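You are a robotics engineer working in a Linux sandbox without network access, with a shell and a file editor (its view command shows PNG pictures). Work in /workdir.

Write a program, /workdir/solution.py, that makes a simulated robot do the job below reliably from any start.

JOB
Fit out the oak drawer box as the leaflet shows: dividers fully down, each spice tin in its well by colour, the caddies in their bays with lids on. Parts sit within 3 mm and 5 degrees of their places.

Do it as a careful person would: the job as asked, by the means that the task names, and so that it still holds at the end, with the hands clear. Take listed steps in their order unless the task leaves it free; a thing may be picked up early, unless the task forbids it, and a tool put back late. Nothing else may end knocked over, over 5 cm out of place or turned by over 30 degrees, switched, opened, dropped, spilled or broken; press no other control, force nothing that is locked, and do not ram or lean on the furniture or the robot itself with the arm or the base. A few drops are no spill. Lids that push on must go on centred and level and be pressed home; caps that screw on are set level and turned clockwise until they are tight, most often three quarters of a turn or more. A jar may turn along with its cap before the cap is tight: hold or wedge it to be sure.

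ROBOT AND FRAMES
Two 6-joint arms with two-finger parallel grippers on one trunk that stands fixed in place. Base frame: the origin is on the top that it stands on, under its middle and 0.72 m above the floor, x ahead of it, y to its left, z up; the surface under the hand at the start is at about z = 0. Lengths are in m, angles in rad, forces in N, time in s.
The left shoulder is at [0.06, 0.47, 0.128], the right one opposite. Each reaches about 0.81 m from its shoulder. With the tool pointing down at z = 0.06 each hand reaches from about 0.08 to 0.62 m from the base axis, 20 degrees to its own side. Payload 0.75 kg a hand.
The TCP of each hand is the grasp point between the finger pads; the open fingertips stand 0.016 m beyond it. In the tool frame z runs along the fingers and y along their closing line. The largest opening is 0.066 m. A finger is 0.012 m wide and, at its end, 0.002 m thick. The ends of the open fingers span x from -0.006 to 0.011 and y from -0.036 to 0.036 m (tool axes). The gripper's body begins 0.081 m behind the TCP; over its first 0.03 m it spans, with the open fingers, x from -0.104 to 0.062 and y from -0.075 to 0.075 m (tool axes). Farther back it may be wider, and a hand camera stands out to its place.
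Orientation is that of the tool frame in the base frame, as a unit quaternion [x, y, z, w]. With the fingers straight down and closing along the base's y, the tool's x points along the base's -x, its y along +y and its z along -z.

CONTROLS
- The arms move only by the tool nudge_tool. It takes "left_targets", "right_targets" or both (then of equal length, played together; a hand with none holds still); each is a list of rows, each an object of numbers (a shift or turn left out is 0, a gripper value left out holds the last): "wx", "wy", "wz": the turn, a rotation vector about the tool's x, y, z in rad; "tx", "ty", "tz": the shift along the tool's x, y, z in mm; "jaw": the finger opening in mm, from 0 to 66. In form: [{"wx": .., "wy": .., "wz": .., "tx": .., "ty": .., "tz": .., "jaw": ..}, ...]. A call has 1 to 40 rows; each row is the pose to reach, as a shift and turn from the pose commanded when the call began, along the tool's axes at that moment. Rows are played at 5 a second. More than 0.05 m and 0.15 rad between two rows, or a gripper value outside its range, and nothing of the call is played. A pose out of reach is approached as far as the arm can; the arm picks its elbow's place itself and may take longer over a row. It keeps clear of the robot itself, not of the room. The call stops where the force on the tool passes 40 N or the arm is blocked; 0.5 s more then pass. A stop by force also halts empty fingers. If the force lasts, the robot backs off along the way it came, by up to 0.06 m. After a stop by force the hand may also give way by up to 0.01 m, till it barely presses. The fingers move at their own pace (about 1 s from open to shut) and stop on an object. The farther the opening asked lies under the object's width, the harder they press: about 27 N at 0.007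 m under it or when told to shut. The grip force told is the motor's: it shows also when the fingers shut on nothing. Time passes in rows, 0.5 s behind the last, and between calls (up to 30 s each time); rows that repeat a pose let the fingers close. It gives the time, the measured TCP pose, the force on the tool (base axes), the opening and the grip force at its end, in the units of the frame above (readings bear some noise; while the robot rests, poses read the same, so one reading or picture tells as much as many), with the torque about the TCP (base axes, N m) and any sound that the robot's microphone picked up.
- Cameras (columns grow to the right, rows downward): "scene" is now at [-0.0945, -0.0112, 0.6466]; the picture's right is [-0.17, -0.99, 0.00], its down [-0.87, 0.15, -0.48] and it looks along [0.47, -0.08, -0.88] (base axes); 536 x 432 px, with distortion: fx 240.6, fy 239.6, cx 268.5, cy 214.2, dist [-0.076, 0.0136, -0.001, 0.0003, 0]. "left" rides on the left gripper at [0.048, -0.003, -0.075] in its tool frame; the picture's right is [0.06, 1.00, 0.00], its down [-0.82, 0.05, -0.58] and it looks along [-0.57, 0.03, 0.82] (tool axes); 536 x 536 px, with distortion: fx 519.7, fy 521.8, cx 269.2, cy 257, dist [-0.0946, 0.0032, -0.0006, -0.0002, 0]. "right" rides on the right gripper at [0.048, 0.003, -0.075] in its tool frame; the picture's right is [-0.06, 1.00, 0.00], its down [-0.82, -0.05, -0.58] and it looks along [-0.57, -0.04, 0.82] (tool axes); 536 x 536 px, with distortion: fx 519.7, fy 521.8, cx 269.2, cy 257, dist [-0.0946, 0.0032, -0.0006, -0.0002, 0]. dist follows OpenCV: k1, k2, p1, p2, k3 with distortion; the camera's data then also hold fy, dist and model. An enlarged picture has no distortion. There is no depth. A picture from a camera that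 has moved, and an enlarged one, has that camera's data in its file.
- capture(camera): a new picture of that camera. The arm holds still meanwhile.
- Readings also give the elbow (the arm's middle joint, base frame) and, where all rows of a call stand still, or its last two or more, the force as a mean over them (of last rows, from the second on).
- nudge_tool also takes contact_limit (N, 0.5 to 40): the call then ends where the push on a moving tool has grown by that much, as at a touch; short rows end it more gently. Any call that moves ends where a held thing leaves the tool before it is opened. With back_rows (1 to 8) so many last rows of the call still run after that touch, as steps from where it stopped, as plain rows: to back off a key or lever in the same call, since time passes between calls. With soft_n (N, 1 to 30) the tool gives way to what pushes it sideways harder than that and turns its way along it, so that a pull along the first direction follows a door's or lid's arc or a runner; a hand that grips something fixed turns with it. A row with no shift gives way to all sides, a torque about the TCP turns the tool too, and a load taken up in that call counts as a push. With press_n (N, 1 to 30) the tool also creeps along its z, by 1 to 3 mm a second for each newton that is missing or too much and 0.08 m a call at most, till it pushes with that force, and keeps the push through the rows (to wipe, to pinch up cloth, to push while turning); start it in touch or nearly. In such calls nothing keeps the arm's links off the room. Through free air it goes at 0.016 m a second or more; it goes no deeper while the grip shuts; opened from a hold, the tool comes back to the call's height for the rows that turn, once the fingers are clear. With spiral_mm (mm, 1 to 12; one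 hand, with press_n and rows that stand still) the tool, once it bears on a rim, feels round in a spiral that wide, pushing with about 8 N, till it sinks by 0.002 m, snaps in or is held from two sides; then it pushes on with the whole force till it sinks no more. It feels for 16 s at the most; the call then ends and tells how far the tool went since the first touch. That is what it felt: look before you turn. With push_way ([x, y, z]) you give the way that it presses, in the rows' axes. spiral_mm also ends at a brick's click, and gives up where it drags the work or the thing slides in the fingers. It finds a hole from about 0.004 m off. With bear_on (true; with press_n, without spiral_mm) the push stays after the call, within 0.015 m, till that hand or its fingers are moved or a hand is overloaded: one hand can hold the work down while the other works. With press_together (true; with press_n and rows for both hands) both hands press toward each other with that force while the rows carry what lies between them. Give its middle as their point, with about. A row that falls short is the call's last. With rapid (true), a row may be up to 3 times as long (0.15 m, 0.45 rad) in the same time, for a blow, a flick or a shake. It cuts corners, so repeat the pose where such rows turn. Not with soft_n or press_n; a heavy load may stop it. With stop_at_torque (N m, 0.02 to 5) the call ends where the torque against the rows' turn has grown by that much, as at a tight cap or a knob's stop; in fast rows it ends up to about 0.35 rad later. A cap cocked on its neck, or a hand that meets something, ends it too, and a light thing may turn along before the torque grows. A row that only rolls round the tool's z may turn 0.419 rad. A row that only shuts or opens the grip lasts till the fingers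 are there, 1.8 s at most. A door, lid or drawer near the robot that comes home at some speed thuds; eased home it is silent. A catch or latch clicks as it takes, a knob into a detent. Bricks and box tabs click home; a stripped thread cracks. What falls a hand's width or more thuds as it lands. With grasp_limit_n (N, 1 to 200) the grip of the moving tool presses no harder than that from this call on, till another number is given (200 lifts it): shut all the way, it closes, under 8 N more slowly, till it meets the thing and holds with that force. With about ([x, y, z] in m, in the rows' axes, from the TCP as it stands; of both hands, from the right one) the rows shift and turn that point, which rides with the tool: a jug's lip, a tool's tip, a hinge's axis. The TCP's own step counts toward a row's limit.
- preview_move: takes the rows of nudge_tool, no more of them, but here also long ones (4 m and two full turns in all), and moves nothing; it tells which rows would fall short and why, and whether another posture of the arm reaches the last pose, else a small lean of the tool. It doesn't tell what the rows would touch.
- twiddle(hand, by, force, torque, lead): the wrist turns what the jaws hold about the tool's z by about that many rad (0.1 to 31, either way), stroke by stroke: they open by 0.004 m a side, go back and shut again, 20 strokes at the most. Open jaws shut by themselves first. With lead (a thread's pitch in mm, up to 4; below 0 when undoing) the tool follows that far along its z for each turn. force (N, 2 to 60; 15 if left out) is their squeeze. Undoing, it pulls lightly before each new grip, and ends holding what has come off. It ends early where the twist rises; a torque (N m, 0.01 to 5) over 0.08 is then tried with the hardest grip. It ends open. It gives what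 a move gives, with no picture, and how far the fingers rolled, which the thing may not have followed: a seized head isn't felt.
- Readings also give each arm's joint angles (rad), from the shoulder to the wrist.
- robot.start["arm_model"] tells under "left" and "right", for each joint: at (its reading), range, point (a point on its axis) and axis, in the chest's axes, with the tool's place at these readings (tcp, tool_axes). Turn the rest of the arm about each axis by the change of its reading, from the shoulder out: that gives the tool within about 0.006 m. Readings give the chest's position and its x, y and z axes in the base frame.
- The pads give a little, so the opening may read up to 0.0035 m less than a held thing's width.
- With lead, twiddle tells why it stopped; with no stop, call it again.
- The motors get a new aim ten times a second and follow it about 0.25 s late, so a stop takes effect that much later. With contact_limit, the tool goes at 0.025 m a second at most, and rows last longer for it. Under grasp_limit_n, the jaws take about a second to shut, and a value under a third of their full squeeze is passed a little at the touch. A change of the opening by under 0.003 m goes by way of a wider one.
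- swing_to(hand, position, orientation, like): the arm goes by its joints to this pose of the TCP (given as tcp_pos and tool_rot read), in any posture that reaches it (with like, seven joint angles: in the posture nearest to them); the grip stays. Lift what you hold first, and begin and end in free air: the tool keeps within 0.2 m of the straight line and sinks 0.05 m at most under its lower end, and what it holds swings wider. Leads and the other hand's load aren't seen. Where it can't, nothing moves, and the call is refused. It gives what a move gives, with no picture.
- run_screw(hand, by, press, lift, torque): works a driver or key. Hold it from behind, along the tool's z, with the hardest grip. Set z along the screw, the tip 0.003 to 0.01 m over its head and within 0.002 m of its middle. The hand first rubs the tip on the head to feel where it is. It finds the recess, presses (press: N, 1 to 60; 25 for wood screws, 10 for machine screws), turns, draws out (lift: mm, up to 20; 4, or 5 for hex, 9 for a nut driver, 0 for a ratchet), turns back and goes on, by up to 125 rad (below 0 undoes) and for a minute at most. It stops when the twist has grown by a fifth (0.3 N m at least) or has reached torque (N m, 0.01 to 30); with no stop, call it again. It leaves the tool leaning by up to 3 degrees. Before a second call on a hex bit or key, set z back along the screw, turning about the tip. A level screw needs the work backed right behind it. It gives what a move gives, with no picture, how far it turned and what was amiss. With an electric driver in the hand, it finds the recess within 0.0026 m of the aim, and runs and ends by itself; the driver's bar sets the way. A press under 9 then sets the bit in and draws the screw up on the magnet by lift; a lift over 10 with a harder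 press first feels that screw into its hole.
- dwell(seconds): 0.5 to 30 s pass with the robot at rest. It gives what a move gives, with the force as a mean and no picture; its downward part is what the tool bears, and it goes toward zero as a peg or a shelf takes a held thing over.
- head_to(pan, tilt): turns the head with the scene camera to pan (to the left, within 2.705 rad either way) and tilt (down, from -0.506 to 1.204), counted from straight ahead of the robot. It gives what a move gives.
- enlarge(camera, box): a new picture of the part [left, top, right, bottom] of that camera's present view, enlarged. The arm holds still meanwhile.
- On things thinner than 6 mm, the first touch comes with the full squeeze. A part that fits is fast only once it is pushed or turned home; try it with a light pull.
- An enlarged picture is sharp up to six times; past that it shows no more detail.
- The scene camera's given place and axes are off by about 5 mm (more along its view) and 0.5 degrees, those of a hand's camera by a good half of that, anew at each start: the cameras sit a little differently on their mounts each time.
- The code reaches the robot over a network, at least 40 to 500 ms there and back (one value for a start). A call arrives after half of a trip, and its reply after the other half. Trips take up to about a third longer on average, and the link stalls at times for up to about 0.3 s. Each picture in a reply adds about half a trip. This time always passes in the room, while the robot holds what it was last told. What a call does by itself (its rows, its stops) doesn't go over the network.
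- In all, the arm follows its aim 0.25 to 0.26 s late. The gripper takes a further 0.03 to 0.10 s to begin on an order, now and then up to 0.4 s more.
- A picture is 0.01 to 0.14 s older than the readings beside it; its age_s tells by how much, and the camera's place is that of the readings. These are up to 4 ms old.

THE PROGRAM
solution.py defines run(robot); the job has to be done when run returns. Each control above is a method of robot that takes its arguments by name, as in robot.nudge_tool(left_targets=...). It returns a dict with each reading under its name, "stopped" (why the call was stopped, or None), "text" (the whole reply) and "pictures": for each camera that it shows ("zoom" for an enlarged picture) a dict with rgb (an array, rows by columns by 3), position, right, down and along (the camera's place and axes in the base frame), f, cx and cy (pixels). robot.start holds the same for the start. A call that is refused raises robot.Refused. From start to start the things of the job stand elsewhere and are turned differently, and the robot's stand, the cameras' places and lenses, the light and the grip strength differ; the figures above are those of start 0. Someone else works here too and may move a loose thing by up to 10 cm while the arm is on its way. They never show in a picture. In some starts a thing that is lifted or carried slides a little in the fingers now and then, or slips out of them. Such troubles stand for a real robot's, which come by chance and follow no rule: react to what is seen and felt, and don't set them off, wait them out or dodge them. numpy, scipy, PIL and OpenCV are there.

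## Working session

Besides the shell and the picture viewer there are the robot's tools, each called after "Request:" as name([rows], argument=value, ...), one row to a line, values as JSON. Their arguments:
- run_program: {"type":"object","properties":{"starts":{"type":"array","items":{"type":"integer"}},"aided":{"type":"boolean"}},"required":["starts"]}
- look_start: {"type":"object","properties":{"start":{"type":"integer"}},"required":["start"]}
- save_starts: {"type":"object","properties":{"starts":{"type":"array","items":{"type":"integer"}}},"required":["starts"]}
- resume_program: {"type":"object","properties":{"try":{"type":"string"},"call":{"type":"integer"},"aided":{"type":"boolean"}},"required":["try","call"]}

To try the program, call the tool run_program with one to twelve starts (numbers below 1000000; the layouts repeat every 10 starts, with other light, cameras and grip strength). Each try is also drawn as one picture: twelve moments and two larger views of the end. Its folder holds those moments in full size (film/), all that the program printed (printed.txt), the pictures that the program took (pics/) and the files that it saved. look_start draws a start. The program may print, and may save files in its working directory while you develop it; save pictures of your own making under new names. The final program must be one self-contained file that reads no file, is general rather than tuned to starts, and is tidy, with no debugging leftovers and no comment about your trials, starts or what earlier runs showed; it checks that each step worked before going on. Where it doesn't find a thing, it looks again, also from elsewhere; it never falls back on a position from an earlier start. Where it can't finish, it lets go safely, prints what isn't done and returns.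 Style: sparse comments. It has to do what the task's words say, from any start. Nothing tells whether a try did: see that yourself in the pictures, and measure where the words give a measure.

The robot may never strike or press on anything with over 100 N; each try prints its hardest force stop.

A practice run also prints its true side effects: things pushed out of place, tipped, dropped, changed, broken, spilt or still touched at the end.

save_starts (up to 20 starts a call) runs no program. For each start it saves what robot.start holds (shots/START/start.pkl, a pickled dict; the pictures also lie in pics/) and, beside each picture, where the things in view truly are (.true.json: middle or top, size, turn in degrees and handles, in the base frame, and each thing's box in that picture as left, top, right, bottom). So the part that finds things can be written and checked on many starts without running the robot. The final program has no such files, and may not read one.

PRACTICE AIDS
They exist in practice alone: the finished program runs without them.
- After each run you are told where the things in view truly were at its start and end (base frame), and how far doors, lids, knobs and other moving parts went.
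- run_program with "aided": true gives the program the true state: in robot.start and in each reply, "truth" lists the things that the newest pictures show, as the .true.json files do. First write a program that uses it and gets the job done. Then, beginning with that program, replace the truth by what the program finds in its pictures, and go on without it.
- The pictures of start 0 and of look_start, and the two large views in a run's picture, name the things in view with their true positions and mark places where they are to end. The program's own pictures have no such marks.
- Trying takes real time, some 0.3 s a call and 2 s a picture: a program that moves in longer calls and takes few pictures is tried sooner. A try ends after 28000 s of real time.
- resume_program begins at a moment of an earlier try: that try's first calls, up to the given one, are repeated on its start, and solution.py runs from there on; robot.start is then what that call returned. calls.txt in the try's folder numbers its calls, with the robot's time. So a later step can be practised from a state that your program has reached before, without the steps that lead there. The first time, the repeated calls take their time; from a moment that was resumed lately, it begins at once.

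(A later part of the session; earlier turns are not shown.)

```bash
cd /workdir && wc -l src/*.py hooks.py pre.py && cat src/a_geom.py src/b_vision.py
```

```text
  142 src/a_geom.py
  342 src/b_vision.py
  148 src/c_parts.py
  110 src/d_find.py
  170 src/e_arm.py
  233 src/f_world.py
  263 src/g_plan.py
  334 src/h_job.py
   83 hooks.py
   16 pre.py
 1841 total
import math
from collections import namedtuple

import cv2
import numpy as np
from scipy.spatial import ConvexHull

MM = 0.001
DEG = math.pi / 180


# ---------------------------------------------------------------- poses

def rot(v):
    return cv2.Rodrigues(np.asarray(v, float))[0]


def rotvec(R):
    w = np.array([R[2, 1] - R[1, 2], R[0, 2] - R[2, 0], R[1, 0] - R[0, 1]]) / 2
    s, c = np.linalg.norm(w), (R[0, 0] + R[1, 1] + R[2, 2] - 1) / 2
    if c < -0.9:
        return cv2.Rodrigues(np.ascontiguousarray(R[:3, :3]))[0].ravel()
    return w if s < 1e-12 else w * math.atan2(s, c) / s


def pose(p=(0, 0, 0), R=None):
    T = np.eye(4)
    T[:3, 3] = p
    if R is not None:
        T[:3, :3] = R
    return T


def shift(x=0.0, y=0.0, z=0.0):
    return pose((x, y, z))


def turn(axis, a):
    i, j = (axis + 1) % 3, (axis + 2) % 3
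    T = np.eye(4)
    T[i, i] = T[j, j] = math.cos(a)
    T[j, i] = math.sin(a)
    T[i, j] = -T[j, i]
    return T


def rx(a):
    return turn(0, a)


def ry(a):
    return turn(1, a)


def rz(a):
    return turn(2, a)


def inv(T):
    return pose(-T[:3, :3].T @ T[:3, 3], T[:3, :3].T)


def apply(T, P):
    return np.asarray(P) @ T[:3, :3].T + T[:3, 3]


def moved(T, d):
    """T shifted by d[:3] and turned about its own origin by d[3:], both in its parent's axes."""
    return pose(T[:3, 3] + d[:3], rot(d[3:]) @ T[:3, :3])


def gap(A, B):
    """The d for which moved(B, d) is A."""
    return np.r_[A[:3, 3] - B[:3, 3], rotvec(A[:3, :3] @ B[:3, :3].T)]


def apart(A, B):
    d = gap(A, B)
    return np.linalg.norm(d[:3]), np.linalg.norm(d[3:])


def yaw_of(T):
    return math.atan2(T[1, 0] - T[0, 1], T[0, 0] + T[1, 1])


def wrap(a, period=2 * math.pi):
    return (a + period / 2) % period - period / 2


def from_quat(q):
    q = np.asarray(q, float) / np.linalg.norm(q)
    s = np.linalg.norm(q[:3])
    return rot(q[:3] / max(s, 1e-12) * 2 * math.atan2(s, q[3]))


def to_quat(T):
    v = rotvec(T[:3, :3])
    a = np.linalg.norm(v)
    return [float(x) for x in np.r_[v / max(a, 1e-12) * math.sin(a / 2), math.cos(a / 2)]]


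# ---------------------------------------------------------------- arm kinematics

UPPER, UPPER_LEAN, FORE, HAND = 0.30585, 0.19595, 0.3, 0.1998
Q_LOW = np.array([-3.05, -1.81, 0.30, -3.05, 0.0, -3.05])
Q_HIGH = np.array([3.05, 1.22, 3.10, 3.05, 2.19, 3.05])
SHOULDER = {"left": np.array([0.06, 0.47, 0.128]), "right": np.array([0.06, -0.47, 0.128])}


def links(side, q):
    """Frames at the shoulder, elbow, wrist (before and after its bend) and TCP."""
    a = pose(SHOULDER[side]) @ rz(q[0]) @ ry(q[1] + UPPER_LEAN)
    b = a @ shift(z=UPPER) @ ry(q[2] - UPPER_LEAN)
    c = b @ shift(z=FORE) @ rz(q[3])
    d = c @ ry(q[4])
    return a, b, c, d, d @ shift(z=HAND) @ rz(q[5])


def forward(side, q):
    return links(side, q)[-1]


def jacobian(side, q):
    a, b, c, d, e = links(side, q)
    axes = np.array([(0, 0, 1), a[:3, 1], b[:3, 1], c[:3, 2], c[:3, 1], d[:3, 2]])
    at = np.array([T[:3, 3] for T in (a, a, b, c, c, c)])
    return np.r_[np.cross(axes, e[:3, 3] - at).T, axes.T]


def inverse(side, T):
    """Joint angles (elbow up) for a TCP pose, or None if it is out of reach."""
    w = T[:3, 3] - HAND * T[:3, 2] - SHOULDER[side]
    r = math.hypot(w[0], w[1])
    c = (r * r + w[2] ** 2 - UPPER ** 2 - FORE ** 2) / (2 * UPPER * FORE)
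    if abs(c) >= 1:
        return None
    bend = math.acos(c)
    lean = math.atan2(r, w[2]) - math.atan2(FORE * math.sin(bend), UPPER + FORE * c)
    waist = math.atan2(w[1], w[0])
    R = (rz(waist) @ ry(lean + bend))[:3, :3].T @ T[:3, :3]
    return np.array([waist, lean - UPPER_LEAN, bend + UPPER_LEAN, math.atan2(R[1, 2], R[0, 2]),
                     math.acos(min(1.0, max(-1.0, R[2, 2]))), math.atan2(R[2, 1], -R[2, 0])])


# ---------------------------------------------------------------- pictures and shapes

class Picture:
    def __init__(self, data):
        self.rgb = np.ascontiguousarray(data["rgb"], np.uint8)
        self.height, self.width = self.rgb.shape[:2]
        u, _, v = np.linalg.svd(np.c_[data["right"], data["down"], data["along"]])
        self.cam = pose(data["position"], u @ v)
        self.focal = np.array([data["f"], data.get("fy", data["f"])], float)
        self.centre = np.array([data["cx"], data["cy"]], float) - 0.5
        self.dist = np.asarray(data.get("dist", np.zeros(5)), float)
        self.log = np.log(cv2.GaussianBlur(self.rgb.astype(np.float32), (0, 0), 0.7) + 14)

    def project(self, P):
        """Pixels of points in the camera's frame; points it cannot see land far outside."""
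        z = np.maximum(P[..., 2], 1e-3)
        x, y = P[..., 0] / z, P[..., 1] / z
        if self.dist.any():
            k1, k2, p1, p2, _ = self.dist
            x, y = np.clip(x, -9, 9), np.clip(y, -9, 9)
            r = np.minimum(x * x + y * y, 3.0)
            k = 1 + r * (k1 + k2 * r)
            x, y = x * k + 2 * p1 * x * y + p2 * (r + 2 * x * x), y * k + p1 * (r + 2 * y * y) + 2 * p2 * x * y
        return np.stack([x, y], -1) * self.focal + self.centre

    def rays(self, uv):
        K = np.array([[self.focal[0], 0, self.centre[0]], [0, self.focal[1], self.centre[1]], [0, 0, 1]])
        xy = cv2.undistortPoints(np.asarray(uv, float).reshape(-1, 1, 2), K, self.dist)[:, 0]
        return np.c_[xy, np.ones(len(xy))]

    def inside(self, uv, margin=4):
        return ((uv[..., 0] > margin) & (uv[..., 0] < self.width - 1 - margin)
                & (uv[..., 1] > margin) & (uv[..., 1] < self.height - 1 - margin))


def enlarged(robot, camera, wide, points):
    """A new picture of the part of a camera's wide view that holds the points (camera's frame)."""
    uv = wide.project(points)
    frame = np.array([wide.width, wide.height], float)
    size = frame * np.clip((np.ptp(uv, axis=0) / frame).max(), 1 / 6, 0.98)
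    low = np.clip((uv.min(0) + uv.max(0) - size) / 2, 0, frame - size - 1e-3)
    return Picture(robot.enlarge(camera=camera, box=np.r_[low, low + size].tolist())["pictures"]["zoom"])


def sample(image, uv):
    uv = np.asarray(uv, np.float32)
    flat = uv.reshape(-1, 2)
    grid = np.zeros((-(-len(flat) // 1000) * 1000 or 1000, 2), np.float32)
    grid[:len(flat)] = np.clip(flat, -1e4, 1e4)
    out = cv2.remap(image, grid.reshape(-1, 1000, 2), None, cv2.INTER_LINEAR, borderMode=cv2.BORDER_REPLICATE)
    return out.reshape((-1,) + image.shape[2:])[:len(flat)].reshape(uv.shape[:-1] + image.shape[2:])


class Shape:
    """Solid blocks, wedges and upright rods, and the edges that a camera sees on them. Built in mm."""

    def __init__(self):
        self.blocks, self.wedges, self.rods, self.holes = [], [], [], []
        self.lines, self.rings = [], []
        self._dense = None

    def block(self, x, y, z, edges=False):
        self.blocks.append(np.array([sorted(x), sorted(y), sorted(z)], float).T * MM)
        if edges:
            self.frame(x, y, z[0]).frame(x, y, z[1]).posts(x, y, z)
        return self

    def wedge(self, corners):
        self.wedges.append(np.unique(ConvexHull(np.array(corners, float) * MM).equations.round(6), axis=0))
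        return self

    def rod(self, r, z):
        self.rods.append(np.array([r, z[0], z[1]]) * MM)
        return self

    def hole(self, y, r):
        self.holes.append(np.array([y, r]) * MM)
        return self

    def path(self, *points):
        P = np.array(points, float) * MM
        self.lines += list(zip(P, P[1:]))
        return self

    def frame(self, x, y, z):
        return self.path(*[(x[i], y[j], z) for i, j in ((0, 0), (1, 0), (1, 1), (0, 1), (0, 0))])

    def posts(self, xs, ys, z):
        for x in xs:
            for y in ys:
                self.path((x, y, z[0]), (x, y, z[1]))
        return self

    def ring(self, r, z, y=0.0):
        self.rings.append(np.array([r, y, z]) * MM)
        return self

    def edges(self, eye):
        """Points about 1 mm apart on all edges, their directions, and their edge number plus fraction."""
        if self._dense is None:
            parts = [self._line(a, b) for a, b in self.lines]
            for r, y, z in self.rings:
                t = np.arange(0.5, round(2 * math.pi * r / MM)) / round(2 * math.pi * r / MM)
                c, s = np.cos(2 * math.pi * t), np.sin(2 * math.pi * t)
                parts.append(np.c_[r * c, y + r * s, z + 0 * t, -s, c, 0 * t, t])
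            self._dense = parts
        parts = list(self._dense)
        for r, z0, z1 in self.rods:
            spread = math.acos(min(1.0, r / max(math.hypot(eye[0], eye[1]), 1e-9)))
            for a in math.atan2(eye[1], eye[0]) + np.array([-spread, spread]):
                x, y = r * math.cos(a), r * math.sin(a)
                parts.append(self._line(np.array([x, y, z0]), np.array([x, y, z1])))
        E = np.concatenate(parts)
        return E[:, :3], E[:, 3:6], E[:, 6] + np.repeat(np.arange(len(parts)), [len(p) for p in parts])

    @staticmethod
    def _line(a, b):
        length = np.linalg.norm(b - a)
        n = max(1, round(length / MM))
        t = np.arange(0.5, n) / n
        return np.c_[a + t[:, None] * (b - a), np.tile((b - a) / length, (n, 1)), t]

    def hides(self, eye, P, grow=-0.15 * MM):
        """Which of the sight lines from eye to the points pass through the solid."""
        d = P - eye
        d = np.where(np.abs(d) < 1e-9, 1e-9, d)
        hidden = np.zeros(len(P), bool)
        for lo, hi in self.blocks:
            a, b = (lo - grow - eye) / d, (hi + grow - eye) / d
            t0, t1 = np.maximum(np.minimum(a, b).max(1), 0), np.minimum(np.maximum(a, b).min(1), 1)
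            hit = t0 < t1
            for y, r in self.holes:
                ends = [np.hypot(eye[0] + t * d[:, 0], eye[1] + t * d[:, 1] - y) for t in (t0, t1)]
                hit &= np.maximum(*ends) > r - grow
            hidden |= hit
        for planes in self.wedges:
            rate = d @ planes[:, :3].T + 1e-12
            t = (grow - planes[:, 3] - planes[:, :3] @ eye) / rate
            hidden |= np.where(rate < 0, t, 0).max(1, initial=0) < np.where(rate > 0, t, 1).min(1, initial=1)
        for r, z0, z1 in self.rods:
            a, b = (z0 - grow - eye[2]) / d[:, 2], (z1 + grow - eye[2]) / d[:, 2]
            t0, t1 = np.maximum(np.minimum(a, b), 0), np.minimum(np.maximum(a, b), 1)
            t = np.clip(-(d[:, :2] @ eye[:2]) / (d[:, :2] ** 2).sum(1), t0, t1)
            hidden |= (t0 < t1) & (np.hypot(eye[0] + t * d[:, 0], eye[1] + t * d[:, 1]) < r + grow)
        return hidden

    def distance(self, P):
        """Distance of points from the solid, below zero inside it."""
        out = np.full(len(P), 9.0)
        for lo, hi in self.blocks:
            e = np.maximum(lo - P, P - hi)
            d = np.linalg.norm(np.maximum(e, 0), axis=1) + np.minimum(e.max(1), 0)
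            for y, r in self.holes:
                d = np.maximum(d, r - np.hypot(P[:, 0], P[:, 1] - y))
            out = np.minimum(out, d)
        for planes in self.wedges:
            out = np.minimum(out, (P @ planes[:, :3].T + planes[:, 3]).max(1))
        for r, z0, z1 in self.rods:
            e = np.c_[np.hypot(P[:, 0], P[:, 1]) - r, np.maximum(z0 - P[:, 2], P[:, 2] - z1)]
            out = np.minimum(out, np.linalg.norm(np.maximum(e, 0), axis=1) + np.minimum(e.max(1), 0))
        return out


def unhidden(P, solids):
    """Which points of the camera's frame lie behind none of the (shape, pose, growth) solids."""
    free = np.ones(len(P), bool)
    for shape, T, grow in solids:
        back = inv(T)
        free[free] = ~shape.hides(back[:3, 3], apply(back, P[free]), grow)
    return free


def visible_edges(picture, shape, T, solids, spacing):
    """Edge points of a shape at pose T in the camera's frame, about `spacing` pixels apart."""
    P, along, tag = shape.edges(inv(T)[:3, 3])
    C = apply(T, P)
    uv = picture.project(C)
    keep = np.flatnonzero(picture.inside(uv) & (C[:, 2] > 0.02))
    step = picture.project(apply(T, P[keep] + along[keep] * MM)) - uv[keep]
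    length = np.maximum(np.linalg.norm(step, axis=1), 1e-9)
    pick = np.flatnonzero(np.diff(np.floor(np.cumsum(length) / spacing + 0.5), prepend=0) > 0)
    pick = pick[unhidden(C[keep[pick]], solids)]
    return P[keep[pick]], uv[keep[pick]], step[pick] / length[pick, None], tag[keep[pick]]


def edge_table(picture, uv, tangent, reach):
    """For each point and each pixel across its edge: where the nearest picture edge is, and how plain."""
    normal = np.c_[-tangent[:, 1], tangent[:, 0]]
    s = np.arange(-reach - 3, reach + 4)
    line = uv[:, None] + normal[:, None] * s[None, :, None]
    strips = [sample(picture.log, line + tangent[:, None] * k) for k in (-4.5, -2.7, -0.9, 0.9, 2.7, 4.5)]
    a, b = [(p[:, 2:] - p[:, :-2]) / 3 for p in (sum(strips[:3]), sum(strips[3:]))]
    a, b = [g + 1.5 * (g - g.mean(-1, keepdims=True)) for g in (a, b)]
    g = np.sqrt(np.maximum((a * b).mean(-1), 0)) * picture.inside(line[:, 1:-1], 2)
    left, mid, right = g[:, :-2], g[:, 1:-1], g[:, 2:]
    floor = max(0.012, 2.0 * float(np.median(np.sqrt(((a - b) ** 2).mean(-1)))) / 2)
    nearby = cv2.dilate(mid, np.ones((1, 7), np.uint8))
    peak = (mid > left) & (mid >= right) & (mid > floor) & (mid > 0.35 * nearby)
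    at = s[2:-2] + 0.5 * (left - right) / np.minimum(left - 2 * mid + right, -1e-9)
    plain = np.where(peak, (mid - floor) / (mid - floor + 0.05), 0)
    n = peak.shape[1]
    index = np.arange(n)
    before = np.maximum.accumulate(np.where(peak, index, -9 * n), 1)
    after = np.minimum.accumulate(np.where(peak, index, 9 * n)[:, ::-1], 1)[:, ::-1]
    rows = np.arange(len(uv))[:, None]
    pull = [plain[rows, np.clip(k, 0, n - 1)] * (np.abs(k) < n) / (1.0 + (index - k) ** 2) for k in (before, after)]
    near = np.clip(np.where(pull[0] >= pull[1], before, after), 0, n - 1)
    return normal, np.where(peak, at, 0)[rows, near], plain[rows, near]


class Unknown:
    """A pose with a Gaussian prior on the d of moved(): six deviations or a covariance."""

    def __init__(self, T, spread):
        self.T = T
        spread = np.asarray(spread, float)
        w, V = np.linalg.eigh(spread if spread.ndim == 2 else np.diag(spread ** 2))
        self.root = V[:, w > 1e-13] * np.sqrt(w[w > 1e-13])


class Fit:
    """Finds the unknown poses that lay the shapes' edges on the pictures' edges.

    views holds (picture, layout); layout(poses) gives for every solid in the picture
    (name, shape, pose in the camera's frame, growth). Solids without a name only hide others.
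    """

    POINT_WEIGHT = 0.5

    def __init__(self, unknowns, views):
        self.unknowns, self.views = unknowns, views
        ends = np.cumsum([0] + [x.root.shape[1] for x in unknowns.values()])
        self.span = {k: slice(a, b) for k, a, b in zip(unknowns, ends, ends[1:])}
        self.size = ends[-1]
        self.rng = np.random.default_rng(0)

    def at(self, u):
        return {k: moved(x.T, x.root @ u[self.span[k]]) for k, x in self.unknowns.items()}

    def linearise(self, u, spacing, reach=None):
        """Edge points at u, how they move across their edges with u, and the picture edges near them."""
        step = 1e-3
        states = [self.at(u)] + [self.at(u + step * e) for e in np.eye(self.size)]
        groups = []
        for number, (picture, layout) in enumerate(self.views):
            layouts = [layout(s) for s in states]
            solids = [item[1:] for item in layouts[0]]
            found = []
            for i, (name, shape, T, _) in enumerate(layouts[0]):
                if name is None or all(np.array_equal(other[i][2], T) for other in layouts[1:]):
                    continue
                P, uv, tangent, tag = visible_edges(picture, shape, T, solids, spacing)
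                if len(P):
                    flow = np.stack([picture.project(apply(other[i][2], P)) - uv for other in layouts[1:]], 1)
                    J = (flow[..., 1] * tangent[:, :1] - flow[..., 0] * tangent[:, 1:]) / step
                    found.append((uv, tangent, J, np.full(len(P), name, object), tag, np.full(len(P), number)))
            if found:
                groups.append((picture, [np.concatenate(x) for x in zip(*found)]))
        if not groups:
            return False
        self.uv, _, self.J, self.names, self.tags, self.view = [
            np.concatenate(x) for x in zip(*[g[1] for g in groups])]
        self.reach = reach or int(np.clip(3 * np.percentile(np.linalg.norm(self.J, axis=1), 90), 8, 110))
        self.normal, self.edge_at, self.plain = [
            np.concatenate(x) for x in zip(*[edge_table(p, g[0], g[1], self.reach) for p, g in groups])]
        self.origin = u
        return True

    def match(self, U, width):
        d = (U - self.origin) @ self.J.T
        k = np.clip(np.rint(d).astype(int) + self.reach + 1, 0, self.edge_at.shape[1] - 1)
        k += np.arange(len(self.J)) * self.edge_at.shape[1]
        miss = self.edge_at.ravel()[k] - d
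        return miss, self.plain.ravel()[k], 1 / (1 + (miss / width) ** 2)

    def descend(self, U, widths):
        pairs = (self.J[:, :, None] * self.J[:, None, :]).reshape(len(self.J), -1)
        for width in widths:
            miss, plain, close = self.match(U, width)
            w = 2 * self.POINT_WEIGHT * plain * close ** 2 / width ** 2
            self.curvature = (w @ pairs).reshape(-1, self.size, self.size) + np.eye(self.size)
            U = U + np.linalg.solve(self.curvature, ((w * miss) @ self.J - U)[..., None])[..., 0]
        _, plain, close = self.match(U, widths[-1])
        return U, self.POINT_WEIGHT * (plain * close).sum(1) - 0.5 * (U ** 2).sum(1)

    def search(self, around, scatter, count, keep):
        """The best distinct minima that are found from many random beginnings."""
        if not self.linearise(around, 12):
            return []
        U = around + self.rng.normal(size=(count * 8, self.size)) * scatter * self.rng.uniform(0.3, 1.3, (count * 8, 1))
        wide = max(2.5, self.reach / 12)
        _, plain, close = self.match(U, wide)
        U = np.r_[around[None], U[np.argsort(-(plain * close).sum(1))[:count]]]
        U, score = self.descend(U, np.geomspace(1.5 * wide, 1.5, 8))
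        best = []
        for u in U[np.argsort(-score)]:
            if all(np.percentile(np.abs(self.J @ (u - b)), 95) > 3 for b in best):
                best.append(u)
                if len(best) == keep:
                    break
        return best

    def polish(self, u, widths):
        if not self.linearise(u, 8, 8):
            return u, -np.inf
        U, score = self.descend(u[None], widths)
        return U[0], score[0]

    def solve(self, effort=1):
        """Sets poses, covariance and per-point agreement; False if nothing is in view."""
        seeds = [np.zeros(self.size)]
        if effort:
            seeds = self.search(seeds[0], 1.0, 60 * effort, 3)
        if effort > 1:
            seeds = [v for u in seeds for v in self.search(u, 0.5, 60, 2)]
        if not seeds:
            return False
        u = max((self.polish(u, (3, 2, 1.5, 1.2)) for u in seeds), key=lambda x: x[1])[0]
        self.u, self.score = self.polish(u, (1.5, 1.2, 1.0, 1.0))
        if not np.isfinite(self.score):
            return False
        self.poses = self.at(self.u)
        cov = np.linalg.inv(self.curvature[0])
        self.cov = {k: x.root @ cov[self.span[k], self.span[k]] @ x.root.T for k, x in self.unknowns.items()}
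        miss, plain, close = [x[0] for x in self.match(self.u[None], 1.0)]
        self.agrees, self.merit = (np.abs(miss) < 1.6) & (plain > 0.1), plain * close
        return True

    def quality(self, name):
        """Mean plainness and closeness of a shape's edges."""
        return float(self.merit[self.names == name].sum() / max(1, (self.names == name).sum()))

    def support(self, name=None, view=None):
        """How many edge points should show, and the share of them that do."""
        pick = np.ones(len(self.J), bool)
        if name is not None:
            pick &= self.names == name
        if view is not None:
            pick &= self.view == view
        return int(pick.sum()), float(self.agrees[pick].mean()) if pick.any() else 0.0
```

```bash
cd /workdir && cat src/c_parts.py src/d_find.py
```

```text
# ---------------------------------------------------------------- the kit (origin under the middle, long axis y)

GROOVES, SLOT_Y, FLOOR, RIM, WELL_PITCH = (-66.5, 0.0, 66.5), 23.5, 8, 62, 46


def box_shape():
    """The green front is at +y."""
    s = Shape().block((-141, 141), (-130, 130), (0, FLOOR)).block((-148, 148), (130, 148), (0, 74), True)
    s.block((-141, -133), (-130, 130), (0, RIM)).block((129, 141), (-130, 130), (0, RIM))
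    s.block((-141, 141), (-130, -122), (0, RIM)).block((-141, 141), (122, 130), (0, RIM))
    s.path((-141, 130, 0), (-141, -130, 0), (141, -130, 0), (141, 130, 0))
    s.frame((-141, 141), (-130, 130), RIM).posts((-141, 141), (-130, 130), (0, RIM))
    s.posts((-129, 129), (-118, 118), (FLOOR, RIM))
    for z in (FLOOR, RIM):
        s.path((129, -118, z), (129, 118, z))

    def grooved_wall(at, half, grooves):
        cuts = [-half, *grooves, half]
        for a, b in zip(cuts, cuts[1:]):
            i, j = a in grooves, b in grooves
            s.block(*zip(at(a + 4.3 * i, 0, 0), at(b - 4.3 * j, 5, RIM)))
            s.path(at(a + 5.6 * i, 0, RIM), at(b - 5.6 * j, 0, RIM))
            s.path(at(a + 4.3 * i, 0, FLOOR), at(b - 4.3 * j, 0, FLOOR))
        for g in grooves:
            s.path(at(g - 5.6, 0, RIM), at(g - 5.6, 4, RIM), at(g + 5.6, 4, RIM), at(g + 5.6, 0, RIM))
            for side in (-4.3, 4.3):
                for depth in (0, 4):
                    s.path(at(g + side, depth, FLOOR), at(g + side, depth, RIM - 4))

    grooved_wall(lambda a, depth, z: (a, 118 + depth, z), 129, GROOVES)
    grooved_wall(lambda a, depth, z: (a, -118 - depth, z), 129, GROOVES)
    grooved_wall(lambda a, depth, z: (-129 - depth, a, z), 118, (SLOT_Y,))
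    return s


def dark_shape():
    a, b = SLOT_Y - 4.4, SLOT_Y + 4.4
    s = Shape().block((-1, 4), (-121.5, 121.5), (0, 40))
    s.block((-4, 4), (-121.5, a), (0, 40)).block((-4, 4), (b, 121.5), (0, 40))
    outline = [(-4, -121.5), (-4, a), (-1, a), (-1, b), (-4, b), (-4, 121.5), (4, 121.5), (4, -121.5), (-4, -121.5)]
    for z in (0, 40):
        s.path(*[(x, y, z) for x, y in outline])
    return s.posts((-4, 4), (-121.5, 121.5), (0, 40)).posts((-4,), (a, b), (0, 40))


def board(s, outline):
    for x in (-4, 4):
        s.path(*[(x, y, z) for y, z in outline + outline[:1]])
    for y, z in outline:
        if z in (0, 40):
            s.path((-4, y, z), (4, y, z))
    return s


def twin_shape():
    s = Shape().block((-4, 4), (-99.25, 98.25), (0, 19.5))
    for y in ((-99.25, -37.65), (-28.85, 28.85), (37.65, 98.25)):
        s.block((-4, 4), y, (0, 40))
    notch = [(-5.5, 40), (-4.4, 37), (-4.4, 19.5), (4.4, 19.5), (4.4, 37), (5.5, 40)]
    slots = [(c + y, z) for c in (-33.25, 33.25) for y, z in notch]
    return board(s, [(-99.25, 0), (-99.25, 40)] + slots + [(98.25, 40), (98.25, 0)])


def cross_shape():
    a, b = SLOT_Y - 4.4, SLOT_Y + 4.4
    s = Shape().block((-4, 4), (-121.5, 121.5), (20.5, 40))
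    s.block((-4, 4), (-121.5, a), (0, 40)).block((-4, 4), (b, 121.5), (0, 40))
    return board(s, [(-121.5, 0), (-121.5, 40), (121.5, 40), (121.5, 0), (b, 0), (b, 20.5), (a, 20.5), (a, 0)])


def rack_shape():
    s = Shape().block((-28, 28), (-117, 117), (0, 22), True)
    for y in np.arange(-2, 3) * WELL_PITCH:
        s.hole(y, 20.7).ring(20.7, 22, y).ring(20.7, 0, y)
    return s


def caddy_shape():
    s = Shape().block((-28, 28), (-44, 44), (0, 5))
    for k in (-1, 1):
        s.block((23 * k, 28 * k), (-44, 44), (0, 54)).block((-28, 28), (39 * k, 44 * k), (0, 54))
    s.frame((-28, 28), (-44, 44), 0).frame((-28, 28), (-44, 44), 54).posts((-28, 28), (-44, 44), (0, 54))
    return s.frame((-23, 23), (-39, 39), 54)


def lid_shape():
    s = Shape().block((-28, 28), (-44, 44), (6, 10.4), True).block((-22, 22), (-38, 38), (0, 6))
    return s.rod(7, (10.4, 25)).ring(6.5, 25.7)


SHAPES = {
    "box": box_shape(), "dark": dark_shape(), "twin": twin_shape(), "cross": cross_shape(), "rack": rack_shape(),
    "tin": Shape().rod(20, (0, 60)).ring(20, 0).ring(20, 60), "caddy": caddy_shape(), "lid": lid_shape(),
    "stand": Shape().block((-80, 80), (-99, -79), (0, 16), True).block((-80, 80), (79, 99), (0, 16), True),
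}
HANDLE = Shape().block((-55, 55), (148, 182), (0, 50))
STAND_SLOTS = {"dark divider": 60, "twin divider": 20, "cross divider 1": -20, "cross divider 2": -60}
TIN_COLOURS = ("black", "white", "green", "yellow", "red")

# Places in the box's frame, as the leaflet shows them.
BAYS = [shift(x * MM, 72.75 * MM, FLOOR * MM) for x in (-99.75, -33.25, 33.25)]
PLACES = {
    "dark": [shift(GROOVES[2] * MM, 0, FLOOR * MM)],
    "twin": [shift(-33.25 * MM, SLOT_Y * MM, FLOOR * MM) @ rz(-math.pi / 2)],
    "cross": [shift(x * MM, 0, FLOOR * MM) for x in GROOVES[:2]],
    "rack": [shift(99.75 * MM, 0, FLOOR * MM)],
    "tin": [shift(99.75 * MM, k * WELL_PITCH * MM, FLOOR * MM) for k in (2, 1, 0, -1, -2)],
    "caddy": BAYS,
    "lid": [bay @ shift(z=48 * MM) for bay in BAYS],
}

# Log red/green, blue/green and brightness against the worktop: mean and spread.
COLOURS = {
    "oak": ((0.07, -0.12, -0.25), (0.10, 0.14, 0.60)), "brown": ((0.10, 0.04, -0.95), (0.09, 0.12, 0.40)),
    "black": ((-0.11, 0.20, -0.95), (0.09, 0.14, 0.40)), "white": ((-0.13, 0.19, 0.30), (0.09, 0.12, 0.35)),
    "green": ((-0.52, -0.18, -0.55), (0.20, 0.20, 0.50)), "yellow": ((0.07, -0.82, -0.12), (0.15, 0.28, 0.50)),
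    "red": ((0.68, 0.14, -0.60), (0.28, 0.20, 0.50)),
}


# ---------------------------------------------------------------- the robot's solids

TIP = 16.2 * MM


def finger_shape(k):
    tip = [(-1.5, 0, 16.2), (8.5, 0, 16.2), (8.5, 1.5 * k, 16.2), (-1.5, 1.5 * k, 16.2)]
    waist = [(-20, 5.1 * k, -35), (18.3, 5.1 * k, -35), (18.3, 25.3 * k, -35), (-20, 25.3 * k, -35)]
    root = [(x, y * k, z) for x, z in ((-24, -48), (30, -46), (-18, -75), (18, -75)) for y in (7, 27)]
    s = Shape().wedge(tip + waist).wedge(waist + root).path(*tip[:2])
    for a, b in zip(tip, waist):
        s.path(a, b)
    return s


FINGERS = {k: finger_shape(k) for k in (-1, 1)}
PALM = (Shape().block((-20, 20), (-75, 75), (-98, -74)).block((-30, 30), (-40, 40), (-100, -81))
        .block((-36, 20), (-22, 22), (-140, -95)).block((-22, 22), (-25, 25), (-218, -140))
        .block((-111, -63), (-21, 21), (-134, -95)).block((-70, -30), (-10, 10), (-138, -112)))
LENS = Shape().block((42, 63), (-11, 11), (-92, -72)).block((20, 50), (-4, 4), (-92, -82))
FOREARM = Shape().block((-20, 20), (-25, 25), (-25, 315)).block((-22, 38), (-27, 27), (120, 235))
UPPER_ARM = Shape().block((-45, 22), (-40, 40), (-30, 325))
ARM_BASE = Shape().rod(105, (0, 12)).rod(72, (0, 85)).rod(58, (0, 150))
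POLE = Shape().rod(48, (0, 25)).rod(24, (0, 600))
HAND_CAMERA = {"left": pose(np.array([47.39, -2.86, -74.13]) * MM, rot([-0.4901, -0.4620, 1.4592])),
               "right": pose(np.array([47.65, 2.98, -74.99]) * MM, rot([-0.4687, -0.4981, 1.5744]))}


# ---------------------------------------------------------------- finding things

CELL = 2 * MM
WORKTOP = np.array([[-0.08, -0.84], [0.76, 0.72]])


def likeness(log_rgb, colour):
    mean, spread = COLOURS[colour]
    c = np.stack([log_rgb[..., 0] - log_rgb[..., 1], log_rgb[..., 2] - log_rgb[..., 1], log_rgb.mean(-1)], -1)
    return np.exp(-0.5 * (((c - mean) / spread) ** 2).sum(-1))


class Overhead:
    """A picture redrawn from straight above for any height, so that shapes can be slid over it."""

    WAYS, PAD = 12, 120

    def __init__(self, picture, worktop_colour, area=WORKTOP):
        self.picture, self.tint, self.eye = picture, worktop_colour, picture.cam[:3, 3]
        w, h = picture.width, picture.height
        rays = picture.rays([(0, 0), (w, 0), (0, h), (w, h), (w / 2, h / 2)]) @ picture.cam[:3, :3].T
        feet = self.eye[:2] + rays[:, :2] * self.eye[2] / np.maximum(-rays[:, 2:], 0.05)
        self.low, high = np.maximum(feet.min(0), area[0]), np.minimum(feet.max(0), area[1])
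        self.middle = np.clip(feet[-1], self.low, high)
        self.grid = np.stack(np.meshgrid(*[np.arange(a, b, CELL) for a, b in zip(self.low, high)]), -1)
        self.layers = {}

    def colours(self, z):
        uv = self.picture.project(apply(inv(self.picture.cam), np.dstack([self.grid, np.full(self.grid.shape[:2], z)])))
        return sample(self.picture.log, uv) - self.tint, self.picture.inside(uv)

    def layer(self, z):
        """For each direction, a padded map of how plain an edge runs that way."""
        if z not in self.layers:
            view, seen = self.colours(z)
            vivid = view + 1.5 * (view - view.mean(-1, keepdims=True))
            gx, gy = [cv2.Sobel(vivid, cv2.CV_32F, i, 1 - i, scale=0.25) for i in (1, 0)]
            power = (gx * gx + gy * gy).mean(-1)
            plain = seen * power / (cv2.dilate(power, np.ones((3, 3), np.uint8)) + 0.08 ** 2)
            across = np.arctan2((2 * gx * gy).mean(-1), (gx * gx - gy * gy).mean(-1))
            maps = []
            for k in range(self.WAYS):
                m = (plain * np.maximum(-np.cos(across - 2 * math.pi * k / self.WAYS), 0) ** 3).astype(np.float32)
                maps.append(np.pad(0.3 * m + 0.7 * cv2.dilate(m, np.ones((3, 3), np.uint8)), self.PAD))
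            self.layers[z] = maps
        return self.layers[z]

    def stamp(self, group):
        """Some visible level edge points of a group of (shape, pose), in order round it: height, cell, direction."""
        here = shift(*self.middle)
        found = []
        for shape, T in group:
            eye = apply(inv(here @ T), self.eye)
            P, along, _ = shape.edges(eye)
            keep = np.flatnonzero(np.abs(along @ T[2, :3]) < 0.5)[::1 + len(P) // 400]
            keep = keep[~shape.hides(eye, P[keep])]
            found.append(np.c_[apply(T, P[keep]), along[keep] @ T[:2, :3].T])
        E = np.concatenate(found)
        heights, counts = np.unique(E[:, 2].round(3), return_counts=True)
        levels = heights[np.argsort(-counts)[:2]]
        E = E[np.argsort(np.arctan2(E[:, 1], E[:, 0]))][np.linspace(0, len(E) - 1, 80).astype(int)]
        z = levels[np.abs(E[:, 2:3] - levels).argmin(1)]
        sight = E[:, :3] + here[:3, 3] - self.eye
        cells = np.rint((E[:, :2] + sight[:, :2] * ((z - E[:, 2]) / sight[:, 2])[:, None]) / CELL).astype(int)
        ways = np.rint(np.arctan2(E[:, 4], E[:, 3]) / math.pi * self.WAYS).astype(int) % self.WAYS
        return z, np.clip(cells + self.PAD, 0, 2 * self.PAD), ways

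    def candidates(self, group, colour, yaws, count, taken=()):
        """The likeliest poses of the group among the given turns and all shifts outside the taken outlines."""
        h, w = self.grid.shape[:2]
        scores = []
        for a in yaws:
            sides = np.zeros((5, h, w), np.float32)
            heights, cells, ways = self.stamp([(s, rz(a) @ T) for s, T in group])
            for i, (z, (x, y), way) in enumerate(zip(heights, cells, ways)):
                sides[i // 16] += self.layer(z)[way][y:y + h, x:x + w]
            scores.append((0.7 * sides.mean(0) + 0.3 * sides.min(0)) / 16)
        scores = np.array(scores)
        tone = cv2.blur(likeness(self.colours(0.8 * heights.max())[0], colour), (17, 17))
        best = np.ascontiguousarray(scores.max(0) * np.minimum(0.15 + tone, 0.6) / 0.6)
        for outline in taken:
            cv2.fillConvexPoly(best, cv2.convexHull(np.rint((outline - self.low) / CELL).astype(np.int32)), 0.0)
        out = []
        for _ in range(count):
            row, column = np.unravel_index(best.argmax(), best.shape)
            out.append((best[row, column], shift(*self.grid[row, column]) @ rz(yaws[scores[:, row, column].argmax()])))
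            cv2.circle(best, (int(column), int(row)), 9, 0.0, -1)
        return out


def best_map(maps, T):
    return min(maps, key=lambda m: np.abs(m.picture.project(apply(inv(m.picture.cam), T[:3, 3]))
                                          / (m.picture.width, m.picture.height) - 0.5).max())


def colour_match(picture, tint, shape, T, colour, covers=()):
    """How much of the shape's visible area has the colour."""
    back = inv(picture.cam)
    outline = picture.project(apply(back @ T, shape.edges(apply(inv(T), picture.cam[:3, 3]))[0]))
    lo, hi = outline.min(0), outline.max(0)
    uv = np.stack(np.meshgrid(np.linspace(lo[0], hi[0], 30), np.linspace(lo[1], hi[1], 30)), -1).reshape(-1, 2)
    uv = uv[picture.inside(uv)]
    if len(uv):
        far = picture.rays(uv) * 2
        uv = uv[~unhidden(far, [(shape, back @ T, -MM)])]
    if len(uv):
        uv = uv[unhidden(picture.rays(uv) * (back @ T)[2, 3], [(s, back @ C, 0) for s, C in covers])]
    return float(likeness(sample(picture.log, uv) - tint, colour).mean()) if len(uv) > 10 else 0.0
```

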